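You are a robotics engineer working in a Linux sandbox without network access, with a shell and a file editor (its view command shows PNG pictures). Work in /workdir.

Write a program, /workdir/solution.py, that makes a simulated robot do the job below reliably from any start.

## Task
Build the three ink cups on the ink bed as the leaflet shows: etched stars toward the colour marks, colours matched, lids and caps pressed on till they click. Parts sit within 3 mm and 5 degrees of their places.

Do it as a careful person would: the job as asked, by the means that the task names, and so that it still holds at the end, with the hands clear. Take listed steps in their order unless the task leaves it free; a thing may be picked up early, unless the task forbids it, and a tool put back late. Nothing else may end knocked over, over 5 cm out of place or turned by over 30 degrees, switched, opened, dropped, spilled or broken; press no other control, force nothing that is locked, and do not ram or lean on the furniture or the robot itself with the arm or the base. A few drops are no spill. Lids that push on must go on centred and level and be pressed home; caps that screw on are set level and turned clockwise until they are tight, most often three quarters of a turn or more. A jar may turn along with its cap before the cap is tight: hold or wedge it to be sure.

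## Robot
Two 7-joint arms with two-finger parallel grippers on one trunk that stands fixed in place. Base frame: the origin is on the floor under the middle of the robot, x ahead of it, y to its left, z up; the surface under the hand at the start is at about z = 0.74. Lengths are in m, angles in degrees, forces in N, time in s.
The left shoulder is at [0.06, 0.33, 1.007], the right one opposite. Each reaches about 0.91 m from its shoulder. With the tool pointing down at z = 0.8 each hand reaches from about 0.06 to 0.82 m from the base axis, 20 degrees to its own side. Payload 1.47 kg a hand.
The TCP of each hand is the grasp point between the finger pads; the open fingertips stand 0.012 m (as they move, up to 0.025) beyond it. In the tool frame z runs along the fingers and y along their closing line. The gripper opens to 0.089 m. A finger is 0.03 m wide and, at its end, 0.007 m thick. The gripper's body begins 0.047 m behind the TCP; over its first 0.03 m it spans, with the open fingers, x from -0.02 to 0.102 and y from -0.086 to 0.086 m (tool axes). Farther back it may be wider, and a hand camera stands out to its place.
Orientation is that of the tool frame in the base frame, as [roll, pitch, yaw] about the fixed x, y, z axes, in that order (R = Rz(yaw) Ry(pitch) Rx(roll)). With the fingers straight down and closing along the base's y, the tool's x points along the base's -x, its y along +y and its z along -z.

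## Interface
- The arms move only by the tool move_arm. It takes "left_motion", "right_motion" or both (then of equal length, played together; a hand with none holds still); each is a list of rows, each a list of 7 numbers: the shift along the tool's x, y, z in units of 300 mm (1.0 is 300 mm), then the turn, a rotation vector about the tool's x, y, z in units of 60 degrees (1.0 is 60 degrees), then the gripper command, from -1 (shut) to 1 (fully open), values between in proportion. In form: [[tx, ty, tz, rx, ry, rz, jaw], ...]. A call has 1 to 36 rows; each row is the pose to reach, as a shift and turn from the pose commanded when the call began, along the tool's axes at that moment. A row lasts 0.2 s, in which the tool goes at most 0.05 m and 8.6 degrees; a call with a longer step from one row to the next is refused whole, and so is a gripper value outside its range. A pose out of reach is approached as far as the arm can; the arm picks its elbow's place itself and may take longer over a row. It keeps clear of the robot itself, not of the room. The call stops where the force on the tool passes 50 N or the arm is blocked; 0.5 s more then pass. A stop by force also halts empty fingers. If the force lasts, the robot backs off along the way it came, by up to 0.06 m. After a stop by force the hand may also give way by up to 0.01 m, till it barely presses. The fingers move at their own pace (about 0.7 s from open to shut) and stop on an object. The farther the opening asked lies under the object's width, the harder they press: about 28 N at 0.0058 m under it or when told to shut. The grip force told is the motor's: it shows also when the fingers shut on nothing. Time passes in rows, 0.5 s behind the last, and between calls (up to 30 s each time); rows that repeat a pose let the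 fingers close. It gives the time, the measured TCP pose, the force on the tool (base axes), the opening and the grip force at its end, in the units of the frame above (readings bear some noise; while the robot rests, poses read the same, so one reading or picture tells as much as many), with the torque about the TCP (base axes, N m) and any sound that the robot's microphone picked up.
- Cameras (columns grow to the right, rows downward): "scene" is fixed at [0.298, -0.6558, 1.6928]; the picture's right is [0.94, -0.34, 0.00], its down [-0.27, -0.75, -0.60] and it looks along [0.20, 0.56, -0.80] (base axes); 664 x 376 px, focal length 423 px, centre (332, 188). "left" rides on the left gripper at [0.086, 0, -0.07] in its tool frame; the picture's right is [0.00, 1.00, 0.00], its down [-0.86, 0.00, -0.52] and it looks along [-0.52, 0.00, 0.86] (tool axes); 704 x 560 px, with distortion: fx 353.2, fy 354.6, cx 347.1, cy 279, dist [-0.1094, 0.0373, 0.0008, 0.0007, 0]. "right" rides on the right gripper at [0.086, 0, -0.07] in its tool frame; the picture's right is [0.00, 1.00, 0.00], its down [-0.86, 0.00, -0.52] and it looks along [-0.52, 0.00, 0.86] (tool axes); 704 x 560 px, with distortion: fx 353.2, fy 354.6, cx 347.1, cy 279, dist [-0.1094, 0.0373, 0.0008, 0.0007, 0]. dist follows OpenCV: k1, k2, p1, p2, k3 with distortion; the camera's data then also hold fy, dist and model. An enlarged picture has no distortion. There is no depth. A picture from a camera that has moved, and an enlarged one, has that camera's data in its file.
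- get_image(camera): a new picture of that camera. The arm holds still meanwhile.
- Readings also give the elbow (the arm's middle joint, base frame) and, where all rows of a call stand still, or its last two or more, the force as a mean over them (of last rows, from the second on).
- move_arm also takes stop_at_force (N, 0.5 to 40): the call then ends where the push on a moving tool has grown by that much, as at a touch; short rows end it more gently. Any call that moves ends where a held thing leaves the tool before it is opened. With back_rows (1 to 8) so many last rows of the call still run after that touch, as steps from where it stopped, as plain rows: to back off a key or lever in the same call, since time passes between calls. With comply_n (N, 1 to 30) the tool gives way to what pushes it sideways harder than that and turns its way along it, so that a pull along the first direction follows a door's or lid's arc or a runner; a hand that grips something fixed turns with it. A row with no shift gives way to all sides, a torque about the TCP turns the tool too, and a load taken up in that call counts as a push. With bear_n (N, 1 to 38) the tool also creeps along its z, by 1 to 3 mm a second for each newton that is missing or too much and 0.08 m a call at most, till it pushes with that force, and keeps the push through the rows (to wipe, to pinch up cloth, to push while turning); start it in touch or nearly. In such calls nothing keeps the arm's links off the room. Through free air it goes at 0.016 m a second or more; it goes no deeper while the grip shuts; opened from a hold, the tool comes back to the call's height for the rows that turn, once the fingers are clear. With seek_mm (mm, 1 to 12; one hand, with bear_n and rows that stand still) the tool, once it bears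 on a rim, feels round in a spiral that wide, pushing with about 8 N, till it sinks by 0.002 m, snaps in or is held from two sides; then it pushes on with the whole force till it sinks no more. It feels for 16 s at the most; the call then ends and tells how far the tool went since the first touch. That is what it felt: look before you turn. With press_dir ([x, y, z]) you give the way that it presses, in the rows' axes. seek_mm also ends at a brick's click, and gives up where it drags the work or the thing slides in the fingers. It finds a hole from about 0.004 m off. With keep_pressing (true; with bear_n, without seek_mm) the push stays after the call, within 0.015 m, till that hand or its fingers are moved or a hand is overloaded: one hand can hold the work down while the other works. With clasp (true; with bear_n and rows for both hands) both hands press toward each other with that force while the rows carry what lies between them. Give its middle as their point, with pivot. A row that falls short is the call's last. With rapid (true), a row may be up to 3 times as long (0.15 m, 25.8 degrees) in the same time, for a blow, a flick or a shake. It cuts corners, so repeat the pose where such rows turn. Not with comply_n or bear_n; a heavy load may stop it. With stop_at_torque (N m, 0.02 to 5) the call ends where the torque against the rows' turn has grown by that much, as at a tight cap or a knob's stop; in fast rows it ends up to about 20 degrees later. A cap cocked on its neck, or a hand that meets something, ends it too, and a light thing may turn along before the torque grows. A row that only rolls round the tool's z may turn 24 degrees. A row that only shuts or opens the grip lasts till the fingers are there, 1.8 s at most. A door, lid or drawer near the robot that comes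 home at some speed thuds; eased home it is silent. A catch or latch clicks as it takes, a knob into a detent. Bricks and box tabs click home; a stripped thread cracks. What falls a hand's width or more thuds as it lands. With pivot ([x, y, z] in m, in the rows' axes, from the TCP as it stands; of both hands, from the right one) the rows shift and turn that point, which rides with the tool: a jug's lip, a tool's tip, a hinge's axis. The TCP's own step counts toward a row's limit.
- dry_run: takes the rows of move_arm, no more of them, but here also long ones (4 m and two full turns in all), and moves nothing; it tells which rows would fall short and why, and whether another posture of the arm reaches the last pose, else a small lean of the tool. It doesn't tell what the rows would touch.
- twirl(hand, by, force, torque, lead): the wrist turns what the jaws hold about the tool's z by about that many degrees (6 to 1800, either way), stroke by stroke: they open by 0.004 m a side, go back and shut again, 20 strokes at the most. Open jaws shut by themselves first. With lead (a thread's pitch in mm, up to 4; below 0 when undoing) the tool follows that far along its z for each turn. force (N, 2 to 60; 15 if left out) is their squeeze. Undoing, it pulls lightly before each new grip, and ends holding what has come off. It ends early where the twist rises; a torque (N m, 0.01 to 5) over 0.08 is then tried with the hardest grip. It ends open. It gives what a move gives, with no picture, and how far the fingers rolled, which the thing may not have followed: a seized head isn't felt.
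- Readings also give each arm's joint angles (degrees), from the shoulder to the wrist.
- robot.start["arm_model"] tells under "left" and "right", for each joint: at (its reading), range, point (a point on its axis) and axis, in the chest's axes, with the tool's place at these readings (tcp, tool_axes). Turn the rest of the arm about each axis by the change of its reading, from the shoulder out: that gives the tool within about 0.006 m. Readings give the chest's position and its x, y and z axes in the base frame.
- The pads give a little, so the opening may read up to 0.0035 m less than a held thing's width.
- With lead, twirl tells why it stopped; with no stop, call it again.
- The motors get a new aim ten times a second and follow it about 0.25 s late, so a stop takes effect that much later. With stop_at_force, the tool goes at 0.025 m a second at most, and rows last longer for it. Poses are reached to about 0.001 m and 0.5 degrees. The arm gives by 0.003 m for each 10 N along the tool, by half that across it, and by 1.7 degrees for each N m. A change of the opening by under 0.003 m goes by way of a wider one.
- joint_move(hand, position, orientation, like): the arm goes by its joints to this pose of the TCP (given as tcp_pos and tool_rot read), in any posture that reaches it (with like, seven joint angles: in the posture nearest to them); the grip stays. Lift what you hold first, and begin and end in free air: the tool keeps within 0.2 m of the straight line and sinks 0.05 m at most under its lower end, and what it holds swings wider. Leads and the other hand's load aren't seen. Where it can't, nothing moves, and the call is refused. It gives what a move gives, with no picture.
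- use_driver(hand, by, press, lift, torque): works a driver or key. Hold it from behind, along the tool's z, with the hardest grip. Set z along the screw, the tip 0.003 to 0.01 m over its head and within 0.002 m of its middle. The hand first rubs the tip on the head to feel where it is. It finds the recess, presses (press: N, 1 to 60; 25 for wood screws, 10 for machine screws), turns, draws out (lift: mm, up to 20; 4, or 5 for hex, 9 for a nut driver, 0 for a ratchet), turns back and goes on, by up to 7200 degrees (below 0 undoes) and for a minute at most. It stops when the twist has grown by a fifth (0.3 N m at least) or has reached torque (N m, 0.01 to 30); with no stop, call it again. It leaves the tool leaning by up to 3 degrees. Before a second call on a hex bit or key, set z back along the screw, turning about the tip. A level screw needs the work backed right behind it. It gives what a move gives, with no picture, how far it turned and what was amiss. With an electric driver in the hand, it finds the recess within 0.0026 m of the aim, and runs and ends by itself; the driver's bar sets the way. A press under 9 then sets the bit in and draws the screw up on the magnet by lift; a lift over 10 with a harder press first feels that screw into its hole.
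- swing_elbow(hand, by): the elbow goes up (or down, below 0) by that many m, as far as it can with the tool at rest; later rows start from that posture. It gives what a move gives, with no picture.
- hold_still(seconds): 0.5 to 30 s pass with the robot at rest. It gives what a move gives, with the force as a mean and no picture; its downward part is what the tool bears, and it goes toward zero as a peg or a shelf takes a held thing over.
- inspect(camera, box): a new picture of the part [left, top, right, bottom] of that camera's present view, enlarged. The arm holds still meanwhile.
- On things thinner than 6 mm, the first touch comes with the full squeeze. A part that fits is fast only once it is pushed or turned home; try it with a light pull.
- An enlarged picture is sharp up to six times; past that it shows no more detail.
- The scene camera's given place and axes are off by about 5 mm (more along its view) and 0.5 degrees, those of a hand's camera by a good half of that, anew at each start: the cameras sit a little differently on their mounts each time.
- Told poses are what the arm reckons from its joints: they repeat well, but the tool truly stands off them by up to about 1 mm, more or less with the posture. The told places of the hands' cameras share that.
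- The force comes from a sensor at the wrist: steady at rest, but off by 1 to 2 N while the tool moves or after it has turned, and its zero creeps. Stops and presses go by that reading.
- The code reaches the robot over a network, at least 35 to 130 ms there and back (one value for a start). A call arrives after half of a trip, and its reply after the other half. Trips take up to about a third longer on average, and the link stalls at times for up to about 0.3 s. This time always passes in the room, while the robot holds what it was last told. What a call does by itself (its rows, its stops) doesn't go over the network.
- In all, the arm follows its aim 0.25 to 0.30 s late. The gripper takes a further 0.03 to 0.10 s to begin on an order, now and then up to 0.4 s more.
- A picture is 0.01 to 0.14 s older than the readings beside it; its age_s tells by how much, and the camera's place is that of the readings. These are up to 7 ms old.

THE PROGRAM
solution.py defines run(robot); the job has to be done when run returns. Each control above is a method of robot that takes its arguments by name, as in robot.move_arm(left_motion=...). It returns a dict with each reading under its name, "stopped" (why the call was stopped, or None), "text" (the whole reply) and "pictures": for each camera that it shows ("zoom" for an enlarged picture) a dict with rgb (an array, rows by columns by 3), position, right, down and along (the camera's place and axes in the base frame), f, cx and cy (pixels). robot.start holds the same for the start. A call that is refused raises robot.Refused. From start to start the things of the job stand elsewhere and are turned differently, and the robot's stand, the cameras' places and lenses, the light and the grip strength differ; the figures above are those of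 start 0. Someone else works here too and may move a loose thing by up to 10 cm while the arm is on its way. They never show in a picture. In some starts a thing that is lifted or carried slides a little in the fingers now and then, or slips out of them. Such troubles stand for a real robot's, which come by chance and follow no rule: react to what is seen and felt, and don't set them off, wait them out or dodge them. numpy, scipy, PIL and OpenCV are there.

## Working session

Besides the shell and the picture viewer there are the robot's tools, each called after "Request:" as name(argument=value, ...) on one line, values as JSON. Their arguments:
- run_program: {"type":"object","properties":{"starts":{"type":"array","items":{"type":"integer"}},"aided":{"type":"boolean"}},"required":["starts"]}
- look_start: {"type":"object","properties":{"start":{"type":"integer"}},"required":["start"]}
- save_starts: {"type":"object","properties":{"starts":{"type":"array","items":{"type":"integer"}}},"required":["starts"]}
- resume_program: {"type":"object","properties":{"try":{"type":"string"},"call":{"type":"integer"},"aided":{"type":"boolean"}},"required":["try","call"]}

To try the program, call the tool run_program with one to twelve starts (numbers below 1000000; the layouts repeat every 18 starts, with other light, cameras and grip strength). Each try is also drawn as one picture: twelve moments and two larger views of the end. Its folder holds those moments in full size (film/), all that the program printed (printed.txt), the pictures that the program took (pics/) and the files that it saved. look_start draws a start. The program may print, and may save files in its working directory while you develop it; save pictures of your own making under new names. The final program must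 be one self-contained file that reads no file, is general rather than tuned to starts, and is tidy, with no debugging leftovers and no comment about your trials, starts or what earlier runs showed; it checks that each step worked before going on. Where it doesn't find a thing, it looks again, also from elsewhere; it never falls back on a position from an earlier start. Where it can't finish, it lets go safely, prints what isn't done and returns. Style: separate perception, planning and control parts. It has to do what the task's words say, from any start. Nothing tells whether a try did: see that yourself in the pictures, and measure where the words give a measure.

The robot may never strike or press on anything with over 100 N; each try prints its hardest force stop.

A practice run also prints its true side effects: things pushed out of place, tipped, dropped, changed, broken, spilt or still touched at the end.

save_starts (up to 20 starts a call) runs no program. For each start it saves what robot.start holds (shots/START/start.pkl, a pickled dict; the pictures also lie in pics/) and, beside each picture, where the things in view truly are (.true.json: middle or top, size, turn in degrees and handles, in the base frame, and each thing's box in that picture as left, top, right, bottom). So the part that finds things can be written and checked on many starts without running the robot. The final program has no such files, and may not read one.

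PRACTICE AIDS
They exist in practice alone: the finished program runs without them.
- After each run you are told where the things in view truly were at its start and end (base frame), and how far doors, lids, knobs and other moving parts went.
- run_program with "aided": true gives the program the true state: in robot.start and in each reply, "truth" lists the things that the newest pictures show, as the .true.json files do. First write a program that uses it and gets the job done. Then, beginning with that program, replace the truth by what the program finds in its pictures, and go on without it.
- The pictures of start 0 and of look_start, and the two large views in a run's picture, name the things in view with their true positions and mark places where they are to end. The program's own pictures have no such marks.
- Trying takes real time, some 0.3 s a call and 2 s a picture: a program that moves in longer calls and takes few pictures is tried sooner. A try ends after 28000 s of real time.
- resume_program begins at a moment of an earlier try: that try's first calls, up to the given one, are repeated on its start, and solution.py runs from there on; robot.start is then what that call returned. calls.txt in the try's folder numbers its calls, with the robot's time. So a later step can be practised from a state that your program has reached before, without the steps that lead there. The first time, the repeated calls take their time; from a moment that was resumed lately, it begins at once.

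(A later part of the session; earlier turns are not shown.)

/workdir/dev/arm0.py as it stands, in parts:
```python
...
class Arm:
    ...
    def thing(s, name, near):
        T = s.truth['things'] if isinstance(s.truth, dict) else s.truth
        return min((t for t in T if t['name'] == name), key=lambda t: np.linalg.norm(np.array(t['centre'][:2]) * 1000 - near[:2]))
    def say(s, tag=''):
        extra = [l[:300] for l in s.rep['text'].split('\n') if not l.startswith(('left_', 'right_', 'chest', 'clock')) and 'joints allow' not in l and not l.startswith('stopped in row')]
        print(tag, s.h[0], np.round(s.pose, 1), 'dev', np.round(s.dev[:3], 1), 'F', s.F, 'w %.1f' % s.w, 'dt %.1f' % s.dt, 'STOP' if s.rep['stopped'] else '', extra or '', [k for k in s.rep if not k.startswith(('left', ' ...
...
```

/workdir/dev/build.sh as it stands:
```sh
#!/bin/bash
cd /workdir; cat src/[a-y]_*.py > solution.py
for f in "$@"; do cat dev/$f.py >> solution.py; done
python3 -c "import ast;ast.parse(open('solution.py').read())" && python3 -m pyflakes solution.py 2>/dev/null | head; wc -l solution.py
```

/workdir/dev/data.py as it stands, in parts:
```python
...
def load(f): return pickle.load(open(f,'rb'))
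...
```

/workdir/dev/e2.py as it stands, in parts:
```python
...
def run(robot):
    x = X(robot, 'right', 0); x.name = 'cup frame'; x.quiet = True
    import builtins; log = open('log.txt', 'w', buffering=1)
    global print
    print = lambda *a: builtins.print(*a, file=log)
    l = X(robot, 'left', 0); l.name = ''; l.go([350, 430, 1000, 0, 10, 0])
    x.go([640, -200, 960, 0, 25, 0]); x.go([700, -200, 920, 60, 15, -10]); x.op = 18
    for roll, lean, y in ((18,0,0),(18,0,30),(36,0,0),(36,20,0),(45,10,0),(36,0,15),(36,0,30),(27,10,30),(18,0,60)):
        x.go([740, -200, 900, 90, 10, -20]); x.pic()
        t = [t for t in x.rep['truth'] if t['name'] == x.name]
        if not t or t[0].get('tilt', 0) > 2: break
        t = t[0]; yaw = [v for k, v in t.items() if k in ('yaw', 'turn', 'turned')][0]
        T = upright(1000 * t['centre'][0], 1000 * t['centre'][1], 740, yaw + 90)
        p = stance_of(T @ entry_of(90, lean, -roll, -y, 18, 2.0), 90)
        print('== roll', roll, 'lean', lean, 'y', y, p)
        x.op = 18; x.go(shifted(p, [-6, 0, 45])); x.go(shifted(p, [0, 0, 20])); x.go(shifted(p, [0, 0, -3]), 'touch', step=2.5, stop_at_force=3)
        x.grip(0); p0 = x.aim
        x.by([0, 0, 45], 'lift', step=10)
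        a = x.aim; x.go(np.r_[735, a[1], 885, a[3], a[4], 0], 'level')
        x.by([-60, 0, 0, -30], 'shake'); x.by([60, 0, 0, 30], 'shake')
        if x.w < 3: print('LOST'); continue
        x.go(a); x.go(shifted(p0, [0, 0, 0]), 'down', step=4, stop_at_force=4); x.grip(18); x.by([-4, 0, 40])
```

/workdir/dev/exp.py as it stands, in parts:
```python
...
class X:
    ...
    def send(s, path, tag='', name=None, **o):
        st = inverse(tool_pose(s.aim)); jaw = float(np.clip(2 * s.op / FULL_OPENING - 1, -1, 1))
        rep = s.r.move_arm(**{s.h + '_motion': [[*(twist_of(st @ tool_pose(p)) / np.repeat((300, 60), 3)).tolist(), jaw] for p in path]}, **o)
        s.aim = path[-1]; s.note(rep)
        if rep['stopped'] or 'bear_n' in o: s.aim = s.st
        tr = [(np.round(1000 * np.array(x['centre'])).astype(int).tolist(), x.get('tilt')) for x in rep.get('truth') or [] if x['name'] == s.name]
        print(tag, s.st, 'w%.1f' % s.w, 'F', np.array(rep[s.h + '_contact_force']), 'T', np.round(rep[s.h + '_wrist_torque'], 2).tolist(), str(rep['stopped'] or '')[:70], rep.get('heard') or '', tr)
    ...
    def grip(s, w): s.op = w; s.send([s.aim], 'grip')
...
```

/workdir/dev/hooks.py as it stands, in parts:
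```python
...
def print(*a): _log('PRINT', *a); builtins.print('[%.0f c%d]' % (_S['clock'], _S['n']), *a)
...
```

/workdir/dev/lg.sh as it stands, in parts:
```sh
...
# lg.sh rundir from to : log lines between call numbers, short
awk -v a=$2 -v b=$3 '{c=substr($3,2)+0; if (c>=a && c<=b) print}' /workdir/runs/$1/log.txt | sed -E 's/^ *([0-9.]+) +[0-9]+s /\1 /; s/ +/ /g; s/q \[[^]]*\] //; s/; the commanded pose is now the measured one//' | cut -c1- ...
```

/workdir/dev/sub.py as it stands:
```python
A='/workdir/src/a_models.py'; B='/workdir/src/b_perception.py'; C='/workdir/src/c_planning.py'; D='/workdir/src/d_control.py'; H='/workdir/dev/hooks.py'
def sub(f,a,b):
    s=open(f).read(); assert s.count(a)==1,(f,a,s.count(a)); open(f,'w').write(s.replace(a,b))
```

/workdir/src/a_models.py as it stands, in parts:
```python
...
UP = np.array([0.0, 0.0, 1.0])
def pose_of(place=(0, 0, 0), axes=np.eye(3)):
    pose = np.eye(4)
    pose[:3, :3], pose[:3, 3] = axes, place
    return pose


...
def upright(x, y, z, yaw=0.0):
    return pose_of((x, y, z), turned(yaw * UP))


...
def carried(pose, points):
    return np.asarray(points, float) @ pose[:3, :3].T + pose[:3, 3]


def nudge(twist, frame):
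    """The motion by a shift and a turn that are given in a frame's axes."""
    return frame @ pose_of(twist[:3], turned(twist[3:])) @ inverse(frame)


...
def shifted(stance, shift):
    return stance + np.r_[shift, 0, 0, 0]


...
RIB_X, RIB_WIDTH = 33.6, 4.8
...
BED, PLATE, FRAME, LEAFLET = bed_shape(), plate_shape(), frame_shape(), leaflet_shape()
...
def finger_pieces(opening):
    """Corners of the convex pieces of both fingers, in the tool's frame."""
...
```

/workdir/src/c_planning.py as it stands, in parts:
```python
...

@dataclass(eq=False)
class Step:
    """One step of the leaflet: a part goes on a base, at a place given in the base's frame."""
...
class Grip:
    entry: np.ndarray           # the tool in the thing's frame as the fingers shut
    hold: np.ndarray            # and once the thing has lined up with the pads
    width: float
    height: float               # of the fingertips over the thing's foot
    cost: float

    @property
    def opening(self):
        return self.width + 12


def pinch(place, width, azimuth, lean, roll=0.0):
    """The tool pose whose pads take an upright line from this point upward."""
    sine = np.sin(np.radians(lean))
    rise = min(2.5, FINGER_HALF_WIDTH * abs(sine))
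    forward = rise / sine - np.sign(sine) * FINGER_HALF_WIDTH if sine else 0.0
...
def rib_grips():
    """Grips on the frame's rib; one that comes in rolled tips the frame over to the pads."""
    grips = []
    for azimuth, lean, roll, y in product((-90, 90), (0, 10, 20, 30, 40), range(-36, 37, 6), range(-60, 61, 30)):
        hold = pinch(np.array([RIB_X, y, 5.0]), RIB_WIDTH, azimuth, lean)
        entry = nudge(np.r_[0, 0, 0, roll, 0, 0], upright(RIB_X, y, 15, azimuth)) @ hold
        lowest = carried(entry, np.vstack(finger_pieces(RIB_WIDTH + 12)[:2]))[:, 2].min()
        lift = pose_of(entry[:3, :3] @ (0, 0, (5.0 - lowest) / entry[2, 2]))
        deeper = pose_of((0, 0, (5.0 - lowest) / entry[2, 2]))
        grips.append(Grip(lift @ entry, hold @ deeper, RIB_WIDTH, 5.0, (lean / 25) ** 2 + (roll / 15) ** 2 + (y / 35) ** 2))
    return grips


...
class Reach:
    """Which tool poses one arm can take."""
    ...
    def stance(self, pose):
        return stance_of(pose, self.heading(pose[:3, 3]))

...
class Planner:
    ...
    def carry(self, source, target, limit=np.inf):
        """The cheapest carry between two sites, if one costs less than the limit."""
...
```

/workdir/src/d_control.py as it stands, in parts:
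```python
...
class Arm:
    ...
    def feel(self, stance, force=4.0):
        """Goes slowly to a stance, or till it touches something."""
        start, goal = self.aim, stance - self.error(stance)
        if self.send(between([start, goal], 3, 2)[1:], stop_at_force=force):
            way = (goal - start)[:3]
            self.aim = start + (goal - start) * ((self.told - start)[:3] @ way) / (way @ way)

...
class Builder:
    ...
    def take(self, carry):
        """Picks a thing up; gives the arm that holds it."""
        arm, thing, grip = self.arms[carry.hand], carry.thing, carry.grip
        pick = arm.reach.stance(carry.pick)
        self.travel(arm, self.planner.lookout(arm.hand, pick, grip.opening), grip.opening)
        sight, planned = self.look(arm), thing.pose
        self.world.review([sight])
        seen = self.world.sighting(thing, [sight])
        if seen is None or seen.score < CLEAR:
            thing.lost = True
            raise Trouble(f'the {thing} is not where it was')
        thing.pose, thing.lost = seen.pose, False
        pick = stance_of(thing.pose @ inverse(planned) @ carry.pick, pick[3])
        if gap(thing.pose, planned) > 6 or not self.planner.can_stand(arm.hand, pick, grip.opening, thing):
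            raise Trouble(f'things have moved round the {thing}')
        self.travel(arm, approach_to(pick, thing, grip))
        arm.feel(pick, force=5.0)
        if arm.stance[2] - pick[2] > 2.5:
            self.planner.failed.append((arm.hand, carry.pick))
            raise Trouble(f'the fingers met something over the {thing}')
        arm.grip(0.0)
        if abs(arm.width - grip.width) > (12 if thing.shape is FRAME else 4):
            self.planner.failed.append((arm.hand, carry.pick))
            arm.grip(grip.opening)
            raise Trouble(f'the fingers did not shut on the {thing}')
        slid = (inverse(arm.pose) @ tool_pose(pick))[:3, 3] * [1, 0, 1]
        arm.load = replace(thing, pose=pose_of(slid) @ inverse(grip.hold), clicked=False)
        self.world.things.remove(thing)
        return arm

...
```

Request:
run_program(starts=[8,4], aided=true)

```text
start 8: the program ran to its end; ended at 140 s after 93 calls; force stops 0; side effects: none; picture: runs/018_start8/film.png
truly, at the start (base frame, m): etched plate middle [0.656, 0.4, 0.745], turned -76.0 degrees; etched plate middle [0.561, 0.24, 0.745], turned 75.0 degrees; etched plate middle [0.491, 0.15, 0.745], turned -95.0 degrees; cup frame middle [0.783, -0.183, 0.75], turned -83.0 degrees; doctor ring middle [0.38, 0.111, 0.746], turned 173.0 degrees; doctor ring middle [0.489, 0.03, 0.746], turned 164.0 degrees; doctor ring middle [0.45, 0.427, 0.746], turned 112.0 degrees; cup barrel middle [0.443, 0.338, 0.761], turned -38.0 degrees; cup barrel middle [0.793, 0.327, 0.761], turned 25.0 degrees; cup barrel middle [0.79, 0.221, 0.761], turned 172.0 degrees; magnet core middle [0.366, -0.387, 0.767], turned -14.0 degrees; magnet core middle [0.551, -0.056, 0.767], turned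 -51.0 degrees; magnet core middle [0.539, -0.482, 0.767], turned 47.0 degrees; cup lid middle [0.659, -0.445, 0.755], turned 136.0 degrees; cup lid middle [0.562, -0.363, 0.755], turned 112.0 degrees; cup lid middle [0.399, -0.251, 0.755], turned 112.0 degrees
truly, at the end (base frame, m): etched plate middle [0.656, 0.4, 0.745], turned -76.0 degrees; etched plate middle [0.561, 0.24, 0.745], turned 75.0 degrees; etched plate middle [0.491, 0.15, 0.745], turned -95.0 degrees; cup frame middle [0.783, -0.183, 0.75], turned -83.0 degrees; doctor ring middle [0.38, 0.111, 0.746], turned 173.0 degrees; doctor ring middle [0.489, 0.03, 0.746], turned 164.0 degrees; doctor ring middle [0.45, 0.427, 0.746], turned 112.0 degrees; cup barrel middle [0.443, 0.338, 0.761], turned -38.0 degrees; cup barrel middle [0.793, 0.327, 0.761], turned 25.0 degrees; cup barrel middle [0.79, 0.221, 0.761], turned 172.0 degrees; magnet core middle [0.366, -0.387, 0.767], turned -14.0 degrees; magnet core middle [0.551, -0.056, 0.767], turned -51.0 degrees; cup lid middle [0.659, -0.445, 0.755], turned 136.0 degrees; cup lid middle [0.562, -0.363, 0.755], turned 112.0 degrees; cup lid middle [0.399, -0.251, 0.755], turned 112.0 degrees; filler cap middle [0.431, -0.18, 0.747], turned -110.0 degrees

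start 4: the program ran to its end; ended at 140 s after 93 calls; force stops 0; side effects: none; picture: runs/018_start4/film.png
truly, at the start (base frame, m): etched plate middle [0.604, 0.379, 0.745], turned -84.0 degrees; etched plate middle [0.369, 0.308, 0.745], turned -79.0 degrees; etched plate middle [0.386, 0.15, 0.745], turned -66.0 degrees; cup frame middle [0.785, -0.166, 0.75], turned -86.0 degrees; doctor ring middle [0.594, 0.124, 0.746], turned 6.0 degrees; doctor ring middle [0.608, 0.261, 0.746], turned -150.0 degrees; doctor ring middle [0.842, 0.286, 0.746], turned -180.0 degrees; cup barrel middle [0.522, -0.053, 0.761], turned 174.0 degrees; cup barrel middle [0.829, 0.424, 0.761], turned 156.0 degrees; cup barrel middle [0.861, 0.155, 0.761], turned -149.0 degrees; magnet core middle [0.559, -0.227, 0.767], turned -8.0 degrees; magnet core middle [0.456, -0.342, 0.767], turned -10.0 degrees; magnet core middle [0.429, -0.557, 0.767], turned -112.0 degrees; cup lid middle [0.551, -0.393, 0.755], turned -86.0 degrees; cup lid middle [0.478, -0.138, 0.755], turned -91.0 degrees; cup lid middle [0.727, -0.471, 0.755], turned 166.0 degrees
truly, at the end (base frame, m): etched plate middle [0.604, 0.379, 0.745], turned -84.0 degrees; etched plate middle [0.369, 0.308, 0.745], turned -79.0 degrees; etched plate middle [0.386, 0.15, 0.745], turned -66.0 degrees; cup frame middle [0.785, -0.166, 0.75], turned -86.0 degrees; doctor ring middle [0.594, 0.124, 0.746], turned 6.0 degrees; doctor ring middle [0.608, 0.261, 0.746], turned -150.0 degrees; doctor ring middle [0.842, 0.286, 0.746], turned -180.0 degrees; cup barrel middle [0.522, -0.053, 0.761], turned 174.0 degrees; cup barrel middle [0.829, 0.424, 0.761], turned 156.0 degrees; cup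 barrel middle [0.861, 0.155, 0.761], turned -149.0 degrees; magnet core middle [0.559, -0.227, 0.767], turned -8.0 degrees; magnet core middle [0.456, -0.342, 0.767], turned -10.0 degrees; cup lid middle [0.551, -0.393, 0.755], turned -86.0 degrees; cup lid middle [0.478, -0.138, 0.755], turned -91.0 degrees; cup lid middle [0.727, -0.471, 0.755], turned 166.0 degrees; filler cap middle [0.752, -0.373, 0.747], turned -112.0 degrees
```

```bash
cd /workdir; for s in 8 4; do grep -E "^==|^grip|^lift|^level|LOST|^touch" runs/018_start$s/log.txt | sed -E 's/ F \[[^]]*\]//; s/stopped in row/st/' | cut -c1-170; echo; done | head -70
```

```text
== roll 18 lean 0 y 0 [ 811.  -179.6  770.7   97.    -0.   -18. ]
touch [ 492.1 -183.9  941.1 -111.7    6.     0. ] w17.6 T [0.0, 0.02, 0.0]   [([783, -183, 750], 0)]
grip [ 492.2 -183.5  940.8 -111.7    6.4   -0.2] w0.0 T [0.05, 0.02, -0.01]   [([783, -183, 750], 0)]
lift [ 480.8 -174.2  983.1 -111.7    6.3   -0.2] w0.0 T [-0.02, 0.03, 0.0]   [([783, -183, 750], 0)]
level [ 496.  -180.5 1012.8 -111.2    6.5    5.3] w0.0 T [-0.02, -0.05, -0.01]   [([783, -183, 750], 0)]
LOST
== roll 18 lean 0 y 30 [ 814.6 -209.3  770.7   97.    -0.   -18. ]
touch [ 446.5 -133.3  884.3 -113.4    6.8  -12.2] w18.0 T [0.01, -0.02, 0.0]   [([783, -183, 750], 0)]
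grip [ 446.5 -133.3  884.4 -113.4    6.8  -12.2] w0.0 T [-0.01, -0.02, 0.0]   [([783, -183, 750], 0)]
lift [ 444.8 -127.2  929.4 -113.4    6.8  -12.2] w0.0 T [-0.05, 0.02, -0.01]   [([783, -183, 750], 0)]
level [ 508.9 -154.6 1009.6 -111.8    6.2    5.6] w0.0 T [0.02, 0.02, -0.02]   [([783, -183, 750], 0)]
LOST
== roll 36 lean 0 y 0 [ 803.6 -180.5  771.6   97.    -0.   -36. ]
touch [ 443.7 -164.2  888.2 -117.3    7.6  -30.3] w18.0 T [0.01, -0.03, -0.02]   [([783, -183, 750], 0)]
grip [ 443.6 -164.1  888.3 -117.3    7.6  -30.3] w0.0 T [0.0, -0.01, -0.02]   [([783, -183, 750], 0)]
lift [ 442.1 -157.3  933.  -117.2    7.6  -30.3] w0.0 T [0.02, -0.07, -0.04]   [([783, -183, 750], 0)]
level [ 498.2 -181.4 1011.  -112.9    6.5    5.3] w0.0 T [-0.02, -0.04, -0.01]   [([783, -183, 750], 0)]
LOST
== roll 36 lean 20 y 0 [ 801.9 -184.1  774.6   97.    20.   -36. ]
touch [ 447.5 -161.3  891.5 -117.3   27.5  -30.6] w18.0 T [-0.07, -0.02, 0.06]   [([783, -183, 750], 0)]
grip [ 447.5 -161.4  891.5 -117.3   27.5  -30.5] w0.0 T [-0.05, -0.01, 0.04]   [([783, -183, 750], 0)]
lift [ 444.9 -154.4  936.5 -117.3   27.5  -30.5] w0.0 T [-0.07, 0.04, 0.04]   [([783, -183, 750], 0)]
level [ 500.2 -178.6 1011.  -112.9   26.3    5.5] w0.0 T [0.04, -0.08, -0.01]   [([783, -183, 750], 0)]
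LOST
== roll 45 lean 10 y 0 [ 798.6 -186.3  772.6   97.    10.   -45. ]
touch [ 450.6 -161.5  889.6 -118.7   18.5  -39.2] w18.0 T [-0.04, -0.06, 0.02]   [([783, -183, 750], 0)]
grip [ 450.6 -161.5  889.6 -118.7   18.5  -39.2] w0.0 T [-0.02, -0.07, 0.01]   [([783, -183, 750], 0)]
lift [ 448.9 -155.   934.3 -118.7   18.5  -39.2] w0.0 T [-0.01, 0.02, 0.01]   [([783, -183, 750], 0)]
level [ 501.3 -176.7 1010.6 -112.9   16.6    5.4] w0.0 T [-0.08, -0.07, -0.02]   [([783, -183, 750], 0)]
LOST
== roll 36 lean 0 y 15 [ 805.5 -195.4  771.6   97.    -0.   -36. ]
touch [ 450.1 -150.9  886.5 -117.2    7.5  -30.5] w18.0 T [0.03, 0.01, -0.01]   [([783, -183, 750], 0)]
grip [ 450.2 -150.9  886.5 -117.2    7.5  -30.5] w0.0 T [0.02, -0.04, 0.0]   [([783, -183, 750], 0)]
lift [ 447.8 -144.2  931.9 -117.2    7.5  -30.5] w0.0 T [0.01, 0.05, 0.0]   [([783, -183, 750], 0)]
level [ 505.5 -168.7 1009.7 -112.8    6.4    5.5] w0.0 T [0.01, -0.03, -0.02]   [([783, -183, 750], 0)]
LOST
== roll 36 lean 0 y 30 [ 807.3 -210.2  771.6   97.    -0.   -36. ]
touch [ 455.5 -136.4  885.7 -117.3    7.4  -30.1] w18.0 T [-0.03, -0.01, 0.01]   [([783, -183, 750], 0)]
grip [ 455.5 -136.5  885.5 -117.3    7.4  -30.1] w0.0 T [0.0, 0.03, 0.0]   [([783, -183, 750], 0)]
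lift [ 454.  -130.4  929.7 -117.3    7.4  -30.1] w0.0 T [0.03, 0.07, -0.02]   [([783, -183, 750], 0)]
level [ 513.2 -156.2 1008.5 -113.     6.4    5.3] w0.0 T [0.05, 0.01, -0.04]   [([783, -183, 750], 0)]
LOST
== roll 27 lean 10 y 30 [ 810.7 -214.3  773.5   97.    10.   -27. ]
touch [ 454.6 -131.   886.4 -115.9   17.   -21.5] w18.0 T [0.07, -0.02, -0.02]   [([783, -183, 750], 0)]
grip [ 454.6 -130.9  886.3 -115.9   17.   -21.5] w0.0 T [0.09, -0.02, -0.02]   [([783, -183, 750], 0)]
lift [ 452.5 -125.3  930.9 -115.9   16.9  -21.5] w0.0 T [0.05, 0.04, -0.02]   [([783, -183, 750], 0)]
level [ 512.2 -151.5 1003.9 -113.    16.3    3.9] w0.0 T [-0.05, -0.03, 0.0]   [([783, -183, 750], 0)]
LOST
== roll 18 lean 0 y 60 [ 818.3 -239.1  770.7   97.    -0.   -18. ]
touch [ 455.7 -105.2  877.1 -115.4    6.7  -13.8] w18.0 T [-0.01, -0.02, 0.0]   [([783, -183, 750], 0)]
grip [ 455.6 -105.1  877.1 -115.4    6.7  -13.8] w0.0 T [0.0, -0.01, -0.01]   [([783, -183, 750], 0)]
lift [ 454.8  -98.6  922.4 -115.4    6.7  -13.7] w0.0 T [0.01, 0.04, -0.01]   [([783, -183, 750], 0)]
level [ 524.1 -130.7 1000.2 -113.3    6.5    4. ] w0.0 T [-0.03, -0.03, -0.01]   [([783, -183, 750], 0)]
LOST

== roll 18 lean 0 y 0 [ 813.1 -164.   770.7   94.    -0.   -18. ]
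touch [ 462.  -210.1  916.4 -110.9    2.4    1.2] w18.0 T [-0.04, 0.02, -0.01]   [([785, -166, 750], 0)]
grip [ 461.9 -210.   916.4 -110.9    2.4    1.2] w0.0 T [-0.04, 0.0, -0.01]   [([785, -166, 750], 0)]
lift [ 448.9 -202.7  959.6 -110.9    2.4    1.2] w0.0 T [0.0, 0.0, -0.01]   [([785, -166, 750], 0)]
level [ 474.3 -214.7 1012.5 -111.     2.4   11.4] w0.0 T [0.01, 0.01, 0.0]   [([785, -166, 750], 0)]
LOST
== roll 18 lean 0 y 30 [ 815.2 -194.   770.7   94.    -0.   -18. ]
touch [ 435.1 -168.   880.4 -111.9    2.4   -6.6] w18.0 T [0.01, -0.05, -0.01]   [([785, -166, 750], 0)]
grip [ 435.4 -167.9  880.5 -111.9    2.4   -6.6] w0.0 T [0.0, -0.02, -0.01]   [([785, -166, 750], 0)]
lift [ 427.6 -162.3  924.6 -111.9    2.5   -6.6] w0.0 T [0.04, -0.02, -0.01]   [([785, -166, 750], 0)]
level [ 487.4 -188.  1011.3 -111.2    2.3   11.4] w0.0 T [0.05, -0.03, 0.01]   [([785, -166, 750], 0)]
LOST
== roll 36 lean 0 y 0 [ 805.7 -164.5  771.6   94.    -0.   -36. ]
touch [ 431.  -197.9  883.9 -112.8    3.   -24.6] w18.0 T [-0.04, -0.01, 0.02]   [([785, -166, 750], 0)]
grip [ 431.  -197.9  883.9 -112.8    3.   -24.6] w0.0 T [-0.04, -0.01, 0.01]   [([785, -166, 750], 0)]
```

```bash
cd /workdir; sed -i "s/X(robot, 'right', 0)/X(robot, 'right', 170)/; s/X(robot, 'left', 0)/X(robot, 'left', -170)/" dev/e2.py; sed -i 's/    def go(s, st, tag=.*/    def go(s, st, tag="", step=30, ang=8, **o):\n        p = between([s.aim, np.array(st, float)], step, ang)[1:] + ([] if o else [np.array(st, float)])\n        for k in range(0, len(p), 36): s.send(p[k:k + 36], tag, **o)/' dev/exp.py; dev/build.sh exp e2
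```

```text
1822 solution.py
```

Request:
run_program(starts=[8], aided=true)

```text
start 8: the program ran to its end; ended at 157 s after 99 calls; force stops 0; side effects: none; picture: runs/019_start8/film.png
truly, at the start (base frame, m): etched plate middle [0.656, 0.4, 0.745], turned -76.0 degrees; etched plate middle [0.561, 0.24, 0.745], turned 75.0 degrees; etched plate middle [0.491, 0.15, 0.745], turned -95.0 degrees; cup frame middle [0.783, -0.183, 0.75], turned -83.0 degrees; doctor ring middle [0.38, 0.111, 0.746], turned 173.0 degrees; doctor ring middle [0.489, 0.03, 0.746], turned 164.0 degrees; doctor ring middle [0.45, 0.427, 0.746], turned 112.0 degrees; cup barrel middle [0.443, 0.338, 0.761], turned -38.0 degrees; cup barrel middle [0.793, 0.327, 0.761], turned 25.0 degrees; cup barrel middle [0.79, 0.221, 0.761], turned 172.0 degrees; magnet core middle [0.366, -0.387, 0.767], turned -14.0 degrees; magnet core middle [0.551, -0.056, 0.767], turned -51.0 degrees; magnet core middle [0.539, -0.482, 0.767], turned 47.0 degrees; cup lid middle [0.659, -0.445, 0.755], turned 136.0 degrees; cup lid middle [0.562, -0.363, 0.755], turned 112.0 degrees; cup lid middle [0.399, -0.251, 0.755], turned 112.0 degrees
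truly, at the end (base frame, m): etched plate middle [0.656, 0.4, 0.745], turned -76.0 degrees; etched plate middle [0.561, 0.24, 0.745], turned 75.0 degrees; etched plate middle [0.491, 0.15, 0.745], turned -95.0 degrees; cup frame middle [0.803, -0.253, 0.75], turned -81.0 degrees; doctor ring middle [0.38, 0.111, 0.746], turned 173.0 degrees; doctor ring middle [0.489, 0.03, 0.746], turned 164.0 degrees; doctor ring middle [0.45, 0.427, 0.746], turned 112.0 degrees; cup barrel middle [0.443, 0.338, 0.761], turned -38.0 degrees; cup barrel middle [0.793, 0.327, 0.761], turned 25.0 degrees; cup barrel middle [0.79, 0.221, 0.761], turned 172.0 degrees; magnet core middle [0.366, -0.387, 0.767], turned -14.0 degrees; magnet core middle [0.551, -0.056, 0.767], turned -51.0 degrees; magnet core middle [0.539, -0.482, 0.767], turned 47.0 degrees; cup lid middle [0.659, -0.445, 0.755], turned 136.0 degrees; cup lid middle [0.562, -0.363, 0.755], turned 112.0 degrees; cup lid middle [0.399, -0.251, 0.755], turned 112.0 degrees
```

```bash
cd /workdir; grep -E "^==|^grip|^lift|^level|LOST|^touch" runs/019_start8/log.txt | sed -E 's/ F \[[^]]*\]//; s/stopped in row.*as much/st/' | cut -c1-150 | head -60
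```

```text
== roll 18 lean 0 y 0 [ 811.  -179.6  770.7   97.    -0.   -18. ]
touch [ 810.8 -180.1  770.9  456.8   -0.1  -18.1] w17.6 T [0.05, -0.01, 0.02] stopped in row 10 (right hand): the force on the tool changed by as mu  
grip [ 810.6 -179.7  772.5  456.9   -0.1  -17.8] w8.0 T [0.02, 0.22, 0.03]   [([790, -239, 750], 1)]
lift [ 810.4 -180.2  815.2  456.8    0.1  -18.1] w4.8 T [0.15, -0.05, 0.0]   [([793, -239, 783], 18)]
level [ 735.1 -180.1  885.4  457.     0.1    0. ] w4.8 T [0.23, -0.02, 0.01]   [([709, -241, 862], 1)]
grip [ 811.  -180.   791.5  457.     0.2  -17.9] w18.0 T [0.01, -0.02, 0.01]   [([795, -239, 750], 0)]
== roll 18 lean 0 y 30 [ 826.6 -265.3  770.7   97.    -0.   -18. ]
touch [ 763.5 -287.2  766.1  394.    -5.5  -16.3] w18.0 T [0.03, 0.03, 0.0] stopped in row 3 (right hand): the force on the tool changed by as muc  [(
grip [ 764.  -289.3  767.8  394.    -5.6  -16.3] w0.0 T [0.0, -0.1, -0.01]   [([804, -253, 750], 0)]
lift [ 762.6 -287.2  809.2  394.    -5.9  -15.9] w0.0 T [-0.04, -0.03, 0.0]   [([803, -253, 750], 0)]
level [ 734.8 -288.   883.2  393.8   -5.9    0. ] w0.0 T [-0.01, 0.0, 0.0]   [([803, -253, 750], 0)]
LOST
== roll 36 lean 0 y 0 [ 823.5 -249.7  771.6   99.    -0.   -36. ]
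touch [ 662.7 -200.   778.   295.    -8.5  -21.7] w18.8 T [-0.08, 0.02, 0.02] stopped in row 3 (right hand): the force on the tool changed by as muc  
grip [ 662.3 -200.1  781.7  294.8   -8.3  -21.8] w0.0 T [-0.21, 0.15, -0.04]   [([803, -253, 750], 0)]
lift [ 662.6 -199.6  822.5  295.    -8.6  -21.7] w0.0 T [-0.05, -0.03, 0.03]   [([803, -253, 750], 0)]
level [ 734.8 -200.4  884.9  295.1   -8.7    0.2] w0.0 T [0.03, 0.04, 0.01]   [([803, -253, 750], 0)]
LOST
== roll 36 lean 20 y 0 [ 822.  -253.5  774.6   99.    20.   -36. ]
touch [ 749.7 -215.5  846.5  169.3    3.1  -13. ] w18.0 T [0.0, 0.0, 0.01]   [([803, -253, 750], 0)]
grip [ 749.7 -215.4  846.8  169.3    3.   -13. ] w0.0 T [0.01, 0.0, 0.0]   [([803, -253, 750], 0)]
lift [ 743.2 -198.8  879.3  169.3    3.   -12.9] w0.0 T [-0.04, 0.06, 0.0]   [([803, -253, 750], 0)]
level [ 742.3 -199.5  881.1  169.3    3.   -12.5] w0.0 T [0.07, 0.02, 0.0]   [([803, -253, 750], 0)]
LOST
== roll 45 lean 10 y 0 [ 818.7 -255.7  772.6   99.    10.   -45. ]
touch [745.5 -52.2 819.8 217.9 -20.3 -43.8] w18.0 T [0.02, 0.02, 0.01]   [([803, -253, 750], 0)]
grip [745.7 -52.3 819.7 217.9 -20.3 -43.8] w0.0 T [0.01, 0.01, -0.01]   [([803, -253, 750], 0)]
lift [730.  -58.5 862.1 217.9 -20.3 -43.8] w0.0 T [-0.01, -0.02, -0.02]   [([803, -253, 750], 0)]
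level [ 718.4 -150.9  919.2  196.7  -11.5   -2.6] w0.0 T [0.06, -0.02, 0.03]   [([803, -253, 750], 0)]
LOST
== roll 36 lean 0 y 15 [ 825.9 -264.6  771.6   99.    -0.   -36. ]
touch [752.8 -44.1 823.5 212.3 -26.7 -35.8] w18.0 T [-0.02, -0.06, -0.06]   [([803, -253, 750], 0)]
grip [752.8 -44.  823.4 212.3 -26.7 -35.8] w0.0 T [-0.01, -0.02, -0.02]   [([803, -253, 750], 0)]
lift [737.  -50.5 864.9 212.3 -26.7 -35.8] w0.0 T [0.04, -0.02, -0.03]   [([803, -253, 750], 0)]
level [ 726.8 -151.1  922.4  196.9  -21.5   -2.7] w0.0 T [0.01, 0.01, 0.01]   [([803, -253, 750], 0)]
LOST
== roll 36 lean 0 y 30 [ 828.2 -279.4  771.6   99.    -0.   -36. ]
touch [766.2 -40.4 828.3 212.2 -26.7 -35.7] w18.0 T [-0.05, 0.0, 0.0]   [([803, -253, 750], 0)]
grip [766.1 -40.3 828.3 212.2 -26.7 -35.7] w0.0 T [-0.06, 0.02, 0.01]   [([803, -253, 750], 0)]
lift [750.6 -46.2 871.  212.2 -26.7 -35.7] w0.0 T [-0.03, 0.01, 0.0]   [([803, -253, 750], 0)]
level [ 740.5 -148.9  927.8  197.   -21.4   -2.7] w0.0 T [-0.05, -0.04, -0.01]   [([803, -253, 750], 0)]
LOST
== roll 27 lean 10 y 30 [ 831.7 -283.3  773.5   99.    10.   -27. ]
touch [766.7 -36.3 831.8 207.7 -14.7 -27.6] w18.0 T [-0.01, -0.01, -0.01]   [([803, -253, 750], 0)]
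grip [766.7 -36.3 831.8 207.7 -14.7 -27.6] w0.0 T [-0.01, -0.01, -0.01]   [([803, -253, 750], 0)]
lift [750.2 -42.7 873.3 207.7 -14.9 -27.7] w0.0 T [-0.01, 0.03, 0.02]   [([803, -253, 750], 0)]
level [ 739.9 -148.2  928.2  196.7  -12.2   -2.5] w0.0 T [-0.01, -0.02, 0.03]   [([803, -253, 750], 0)]
LOST
== roll 18 lean 0 y 60 [ 840.2 -307.9  770.7   99.    -0.   -18. ]
touch [788.9 -25.  838.7 203.7 -23.1 -19.5] w18.0 T [-0.05, -0.01, 0.0]   [([803, -253, 750], 0)]
grip [788.9 -25.  838.5 203.7 -23.3 -19.3] w0.0 T [0.02, -0.02, 0.02]   [([803, -253, 750], 0)]
lift [773.6 -31.7 880.2 203.7 -23.3 -19.3] w0.0 T [-0.06, 0.0, -0.01]   [([803, -253, 750], 0)]
level [ 762.8 -146.1  936.5  196.7  -22.1   -2.7] w0.0 T [-0.05, 0.03, 0.0]   [([803, -253, 750], 0)]
LOST
```

```bash
cd /workdir; sed -i 's/        s.aim = path\[-1\]; s.note(rep)/        s.aim = path[-1]; s.az = s.aim[3]; s.note(rep)/' dev/exp.py; sed -i 's/for roll, lean, y in (.*):/for roll, lean, y in ((18,0,0),(36,0,0),(36,20,0),(45,10,0),(45,0,0),(36,0,30),(27,10,30),(36,10,30),(45,0,60)):/' dev/e2.py; dev/build.sh exp e2
```

```text
1822 solution.py
```

Request:
run_program(starts=[8], aided=true)

```text
start 8: the program ran to its end; ended at 193 s after 121 calls; force stops 0; side effects: none; picture: runs/020_start8/film.png
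truly, at the start (base frame, m): etched plate middle [0.656, 0.4, 0.745], turned -76.0 degrees; etched plate middle [0.561, 0.24, 0.745], turned 75.0 degrees; etched plate middle [0.491, 0.15, 0.745], turned -95.0 degrees; cup frame middle [0.783, -0.183, 0.75], turned -83.0 degrees; doctor ring middle [0.38, 0.111, 0.746], turned 173.0 degrees; doctor ring middle [0.489, 0.03, 0.746], turned 164.0 degrees; doctor ring middle [0.45, 0.427, 0.746], turned 112.0 degrees; cup barrel middle [0.443, 0.338, 0.761], turned -38.0 degrees; cup barrel middle [0.793, 0.327, 0.761], turned 25.0 degrees; cup barrel middle [0.79, 0.221, 0.761], turned 172.0 degrees; magnet core middle [0.366, -0.387, 0.767], turned -14.0 degrees; magnet core middle [0.551, -0.056, 0.767], turned -51.0 degrees; magnet core middle [0.539, -0.482, 0.767], turned 47.0 degrees; cup lid middle [0.659, -0.445, 0.755], turned 136.0 degrees; cup lid middle [0.562, -0.363, 0.755], turned 112.0 degrees; cup lid middle [0.399, -0.251, 0.755], turned 112.0 degrees
truly, at the end (base frame, m): etched plate middle [0.656, 0.4, 0.745], turned -76.0 degrees; etched plate middle [0.561, 0.24, 0.745], turned 75.0 degrees; etched plate middle [0.491, 0.15, 0.745], turned -95.0 degrees; cup frame middle [0.859, -0.174, 0.75], turned -84.0 degrees; doctor ring middle [0.38, 0.111, 0.746], turned 173.0 degrees; doctor ring middle [0.489, 0.03, 0.746], turned 164.0 degrees; doctor ring middle [0.45, 0.427, 0.746], turned 112.0 degrees; cup barrel middle [0.443, 0.338, 0.761], turned -38.0 degrees; cup barrel middle [0.793, 0.327, 0.761], turned 25.0 degrees; cup barrel middle [0.79, 0.221, 0.761], turned 172.0 degrees; magnet core middle [0.551, -0.056, 0.767], turned -51.0 degrees; magnet core middle [0.539, -0.482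, 0.767], turned 47.0 degrees; cup lid middle [0.659, -0.445, 0.755], turned 136.0 degrees; cup lid middle [0.399, -0.251, 0.755], turned 112.0 degrees; filler cap middle [0.431, -0.18, 0.747], turned -110.0 degrees; filler cap middle [0.784, -0.418, 0.747], turned 106.0 degrees
```

```bash
cd /workdir; grep -E "^==|^grip.*w[0-9]\.|^grip.*w1[0-4]|^lift|^level|LOST" runs/020_start8/log.txt | sed -E 's/ F \[[^]]*\]//; s/stopped in row.*as mu/st/' | cut -c1-150 | head -45
```

```text
== roll 18 lean 0 y 0 [ 811.  -179.6  770.7   97.    -0.   -18. ]
grip [ 810.3 -179.6  772.3   96.9   -0.2  -17.6] w8.0 T [-0.02, 0.26, 0.01]   [([783, -183, 751], 1)]
lift [ 811.1 -180.1  815.6   96.9   -0.2  -18. ] w4.8 T [0.02, -0.05, 0.01]   [([786, -184, 784], 18)]
level [ 735.  -180.5  884.8   97.1   -0.3   -0.1] w4.8 T [0.03, -0.02, 0.01]   [([702, -185, 862], 0)]
== roll 36 lean 0 y 0 [ 809.6 -180.5  771.6   97.    -0.   -36. ]
grip [ 808.6 -180.6  772.4   96.9    0.2  -36. ] w9.6 T [0.17, 0.21, 0.05]   [([788, -183, 750], 0)]
lift [ 808.6 -179.8  815.5   96.9    0.2  -36.2] w4.8 T [0.04, 0.04, 0.02]   [([798, -181, 774], 35)]
level [ 734.4 -180.3  885.6   96.8    0.1   -0. ] w4.8 T [0.08, 0.01, -0.01]   [([701, -184, 857], 1)]
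== roll 36 lean 20 y 0 [ 824.9 -181.1  774.6   97.    20.   -36. ]
grip [ 825.5 -181.2  774.1   96.6   20.1  -35.7] w10.0 T [0.12, 0.16, -0.1]   [([806, -180, 750], 0)]
lift [ 824.5 -181.6  816.4   97.    19.9  -35.8] w5.2 T [0.03, 0.01, 0.03]   [([815, -179, 772], 35)]
level [ 735.4 -181.5  886.1   96.7   20.1    0.2] w5.2 T [0.1, -0.01, 0.01]   [([702, -181, 855], 1)]
== roll 45 lean 10 y 0 [ 836.6 -181.3  772.6   97.    10.   -45. ]
grip [ 837.4 -181.2  773.8   96.9   10.1  -45.4] w8.4 T [0.0, 0.08, -0.05]   [([821, -178, 750], 0)]
lift [ 836.4 -180.9  783.5   97.1   10.1  -45.3] w0.0 T [0.02, 0.11, 0.07] stopped in row 3 (right hand): the held thing left the tool; the comma  [([
level [ 734.6 -181.7  883.7   96.8   10.1    0. ] w0.0 T [0.07, 0.1, 0.02]   [([825, -178, 750], 0)]
LOST
== roll 45 lean 0 y 0 [ 841.4 -175.7  771.    98.    -0.   -45. ]
grip [ 841.6 -175.6  775.3   97.9    0.   -44.9] w0.0 T [0.0, -0.01, 0.02]   [([829, -177, 750], 0)]
lift [ 839.9 -176.2  815.7   97.9    0.   -44.5] w0.0 T [0.03, 0.07, 0.04]   [([829, -177, 750], 0)]
level [ 734.  -176.5  885.5   97.9   -0.    -0.2] w0.0 T [0.03, 0.08, 0.0]   [([829, -177, 750], 0)]
LOST
== roll 36 lean 0 y 30 [ 853.8 -203.8  771.6   98.    -0.   -36. ]
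grip [ 853.5 -203.9  773.8   97.9    0.1  -35.8] w8.8 T [0.01, 0.11, -0.05]   [([829, -177, 750], 1)]
lift [ 853.5 -203.9  817.1   98.1   -0.2  -36.3] w4.8 T [-0.09, -0.04, -0.03]   [([839, -176, 775], 35)]
level [ 734.7 -203.9  885.3   97.9   -0.2   -0.3] w4.8 T [-0.07, -0.03, 0.0]   [([698, -179, 855], 1)]
== roll 27 lean 10 y 30 [ 862.6 -207.2  773.5   95.    10.   -27. ]
grip [ 862.4 -206.3  776.6   94.9    9.9  -26.7] w8.0 T [0.04, 0.13, -0.11]   [([836, -176, 751], 1)]
lift [ 862.3 -206.6  820.5   95.2    9.7  -26.9] w4.8 T [-0.1, -0.07, -0.03]   [([842, -175, 780], 26)]
level [ 734.5 -207.9  885.    95.     9.9    0. ] w4.8 T [-0.08, -0.01, -0.02]   [([699, -177, 856], 0)]
== roll 36 lean 10 y 30 [ 863.9 -209.3  773.4   94.    10.   -36. ]
grip [ 864.5 -208.8  774.7   93.3   10.1  -35.9] w9.6 T [0.07, 0.25, -0.08]   [([842, -175, 751], 1)]
lift [ 864.4 -208.7  817.    93.8    9.8  -36.1] w5.2 T [-0.04, 0.02, 0.03]   [([852, -174, 774], 35)]
level [ 734.4 -209.5  884.8   94.2    9.5   -0.2] w4.8 T [-0.01, -0.04, -0.02]   [([699, -177, 855], 1)]
== roll 45 lean 0 y 60 [ 869.8 -234.3  771.    95.    -0.   -45. ]
grip [ 870.8 -234.   771.    95.    -0.3  -45.3] w9.6 T [-0.01, 0.12, 0.0]   [([848, -176, 750], 0)]
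lift [ 870.  -233.8  813.1   95.    -0.3  -45.3] w5.2 T [0.02, 0.02, 0.01]   [([860, -174, 770], 38)]
level [ 735.1 -233.   885.2   95.1   -0.5   -0.4] w4.8 T [-0.09, 0.0, -0.02]   [([697, -176, 852], 2)]
```

```bash
cd /workdir/dev; python3 - <<'E'
from sub import *
sub(C,'''    """Grips on the frame's rib; one that comes in rolled tips the frame over to the pads."""
    grips = []
    for azimuth, lean, roll, y in product((-90, 90), (0, 10, 20, 30, 40), range(-36, 37, 6), range(-60, 61, 30)):
        hold = pinch(np.array([RIB_X, y, 5.0]), RIB_WIDTH, azimuth, lean)
        entry = nudge(np.r_[0, 0, 0, roll, 0, 0], upright(RIB_X, y, 15, azimuth)) @ hold
        lowest = carried(entry, np.vstack(finger_pieces(RIB_WIDTH + 12)[:2]))[:, 2].min()
        lift = pose_of(entry[:3, :3] @ (0, 0, (5.0 - lowest) / entry[2, 2]))
        deeper = pose_of((0, 0, (5.0 - lowest) / entry[2, 2]))
        grips.append(Grip(lift @ entry, hold @ deeper, RIB_WIDTH, 5.0, (lean / 25) ** 2 + (roll / 15) ** 2 + (y / 35) ** 2))
    return grips
''','''    """Grips on the frame's rib, right down on its sheet; one that comes in rolled tips the frame over to the pads."""
    grips = []
    for azimuth, lean, roll, y in product((-90, 90), (0, 10, 20, 30, 40), range(-36, 37, 6), range(-60, 61, 20)):
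        hold = pinch(np.array([RIB_X, y, 5.0]), RIB_WIDTH, azimuth, lean)
        entry = nudge(np.r_[0, 0, 0, roll, 0, 0], upright(RIB_X, y, 13, azimuth)) @ hold
        lowest = carried(entry, np.vstack(finger_pieces(RIB_WIDTH + PLAY)[:2]))[:, 2].min()
        deeper = pose_of((0, 0, (2.0 - lowest) / entry[2, 2]))
        cost = (lean / 25) ** 2 + (roll / 15) ** 2 + (y / 35) ** 2
        grips.append(Grip(entry @ deeper, hold @ deeper, RIB_WIDTH, 2.0, cost, sink=3.0, spread=9.0))
    return grips
''')
sub(C,'''    cost: float

    @property
    def opening(self):
        return self.width + 12
''','''    cost: float
    sink: float = 0.0           # how much deeper the fingers feel for something to rest on
    spread: float = 3.0         # by how much more than the width the shut fingers may stand open

    @property
    def opening(self):
        return self.width + PLAY

    def is_shut_on_it(self, opening):
        return self.width - min(4.0, self.width / 3) < opening < self.width + self.spread
''')
sub(C,'''@dataclass(eq=False)
class Grip:''','''PLAY = 12.0     # how much wider than a thing the fingers open round it


@dataclass(eq=False)
class Grip:''')
sub(D,'''        arm.feel(pick, force=5.0)
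        if arm.stance[2] - pick[2] > 2.5:''','''        arm.feel(shifted(pick, -grip.sink * UP))
        if arm.stance[2] - pick[2] > 3:''')
sub(D,'''        if abs(arm.width - grip.width) > (12 if thing.shape is FRAME else 4):
            self.planner.failed.append((arm.hand, carry.pick))
            arm.grip(grip.opening)
''','''        if not grip.is_shut_on_it(arm.width):
            self.planner.failed.append((arm.hand, carry.pick))
            arm.grip(grip.opening)
''')
E
grep -n "def crowding" -A6 ../src/c_planning.py; cd ..; dev/build.sh hooks; cd dev; cat > t16.py <<'E'
from lib import *
np.set_printoptions(suppress=True,precision=1,linewidth=200)
R={'left':Reach(np.array([60,330,1007.])),'right':Reach(np.array([60,-330,1007.]))}
for k in range(18):
    d=pickle.load(open('world%d.pkl'%k,'rb'))
    print(k,type(d), d if k==0 else ''); break
E
python3 t16.py 2>&1 | cut -c1-600
```

```text
261:    def crowding(self, hand, pose, grip, others):
262-        """The cost of how close the opened hand comes to things; infinite if it would touch one."""
263-        gaps = clearances(arm_balls(self.reaches[hand], pose, grip.opening), others, self.world.table)
264-        repeats = sum(other == hand and np.abs(twist_of(inverse(pose) @ old)).max() < 15 for other, old in self.failed)
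265-        return (np.maximum(9 - gaps[1:], 0) ** 2).sum() / 25 + 2.0 * repeats if gaps.min() > 1.0 else np.inf
266-
267-    @staticmethod
1846 solution.py
0 <class 'dict'> {'table': (np.float64(740.749139429707), array([[ 259.1, -699.2],
       [1047.1, -695.2],
       [1043.1,  696.8],
       [ 275.1,  696.8],
       [ 223.1,  548.8],
       [ 223.1, -543.2]])), 'things': [('bed', array([[  1. ,  -0. ,   0. , 651.1],
       [  0. ,   1. ,  -0. ,  -0.3],
       [ -0. ,   0. ,   1. , 756.7],
       [  0. ,   0. ,   0. ,   1. ]]), None), ('ring', array([[  1. ,  -0. ,  -0. , 918.8],
       [  0. ,   1. ,  -0. , 401.7],
       [  0. ,   0. ,   1. , 740.7],
       [  0. ,   0. ,   0. ,   1. ]]), None), ('ring', array([[  1. ,   0. ,  -0. , 775.4],
       [ -0. ,   1. ,  -0. , 278.7],
       [  0. ,   0. ,   1. , 740.7],
       [  0. ,   0. ,   0. ,   1. ]]), None), ('leaflet', array([[  1. ,  -0. ,  -0. , 888.7],
       [  0. ,   1. ,  -0. ,  32.5],
       [  0. ,   0. ,   1. , 740.7],
       [  0. ,   0. ,   0. ,   1. ]]), None), ('ring', array([[  1. ,  -0. ,  -0. , 831.2],
       [  0. ,   1. ,   0. , 183.9],
       [  0. ,  -0. ,   1. , 740.8],
       [  0. ,   0. ,   0. ,   1. ]]), None), ('lid', array([[   1. ,    0. ,   -0. ,  492.3],
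       [  -0. ,    1. ,    0. , -248.8],
       [   0. ,   -0. ,    1. ,  740.7],
       [   0. ,    0. ,    0. ,    1. ]]), 'red'), ('cap', array([[   1. ,   -0. ,   -0. ,  580. ],
       [   0. ,    1. ,   -0. , -201.3],
       [   0. ,    0. ,    1. ,  740.8],
       [   0. ,    0. ,    0. ,    1. ]]), None), ('barrel', array([[  1. ,  -0. ,  -0. , 766.8],
       [  0. ,   1. ,  -0. ,  70.1],
       [  0. ,   0. ,   1. , 740.8],
       [  0. ,   0. ,   0. ,   1. ]]), 'red'), ('frame', array([[  -1. ,    0. ,   -0. ,  798. ],
       [  -0. ,   -1. ,   -0. , -166. ],
       [  -0. ,   -0. ,    1. ,  740.8],
       [   0. ,    0. ,    0. ,    1. ]]), None), ('lid', array([[   1. ,    0. ,   -0. ,  704.6],
       [  -0. ,    1. ,   -0. , -474.2],
       [   0. ,    0. ,    1. ,  740.7],
       [   0. ,    0. ,    0. ,    1. ]]), 'blue'), ('plate', array([[  0.8,   0.6,  -0. , 439.3],
       [ -0.6,   0.8,   0. , 100.3],
       [  0. ,  -0. ,   1. , 740.7],
       [  0. ,   0. ,   0. ,   1. ]]), None), ('cap', array([[   1. ,    0. ,    0. ,  703.9],
       [  -0. ,    1. ,    0. , -179.3],
       [  -0. ,   -0. ,    1. ,  740.8],
       [   0. ,    0. ,    0. ,    1. ]]), None), ('cap', array([[   1. ,    0. ,   -0. ,  688.5],
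       [  -0. ,    1. ,   -0. , -395.1],
       [   0. ,    0. ,    1. ,  740.8],
       [   0. ,    0. ,    0. ,    1. ]]), None), ('plate', array([[ -0.9,   0.4,   0. , 513.6],
       [ -0.4,  -0.9,   0. , 462.4],
       [  0. ,   0. ,   1. , 740.7],
       [  0. ,   0. ,   0. ,   1. ]]), None), ('barrel', array([[  1. ,  -0. ,  -0. , 560. ],
       [  0. ,   1. ,  -0. , 204.2],
       [  0. ,   0. ,   1. , 740.7],
       [  0. ,   0. ,   0. ,   1. ]]), 'blue'), ('barrel', array([[  1. ,   0. ,  -0. , 630.3],
       [ -0. ,   1. ,  -0. , 288.2],
       [  0. ,   0. ,   1. , 740.7],
       [  0. ,   0. ,   0. ,   1. ]]), 'yellow'), ('plate', array([[ -0.9,  -0.5,   0. , 483.8],
       [  0.5,  -0.9,   0. , 336.5],
       [  0. ,   0. ,   1. , 740.7],
       [  0. ,   0. ,   0. ,   1. ]]), None), ('lid', array([[   1. ,    0. ,    0. ,  596.6],
       [  -0. ,    1. ,   -0. , -386.9],
       [  -0. ,    0. ,    1. ,  740.8],
       [   0. ,    0. ,    0. ,    1. ]]), 'yellow'), ('core', array([[   1. ,    0. ,   -0. ,  430.3],
       [  -0. ,    1. ,    0. , -125.7],
       [   0. ,   -0. ,    1. ,  740.8],
       [   0. ,    0. ,    0. ,    1. ]]), None), ('core', array([[  1. ,   0. ,   0. , 554.8],
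       [ -0. ,   1. ,  -0. ,  58.2],
       [ -0. ,   0. ,   1. , 740.8],
       [  0. ,   0. ,   0. ,   1. ]]), None), ('core', array([[   1. ,    0. ,   -0. ,  368.4],
       [  -0. ,    1. ,   -0. , -271.8],
       [   0. ,    0. ,    1. ,  740.7],
       [   0. ,    0. ,    0. ,    1. ]]), None)]}
```

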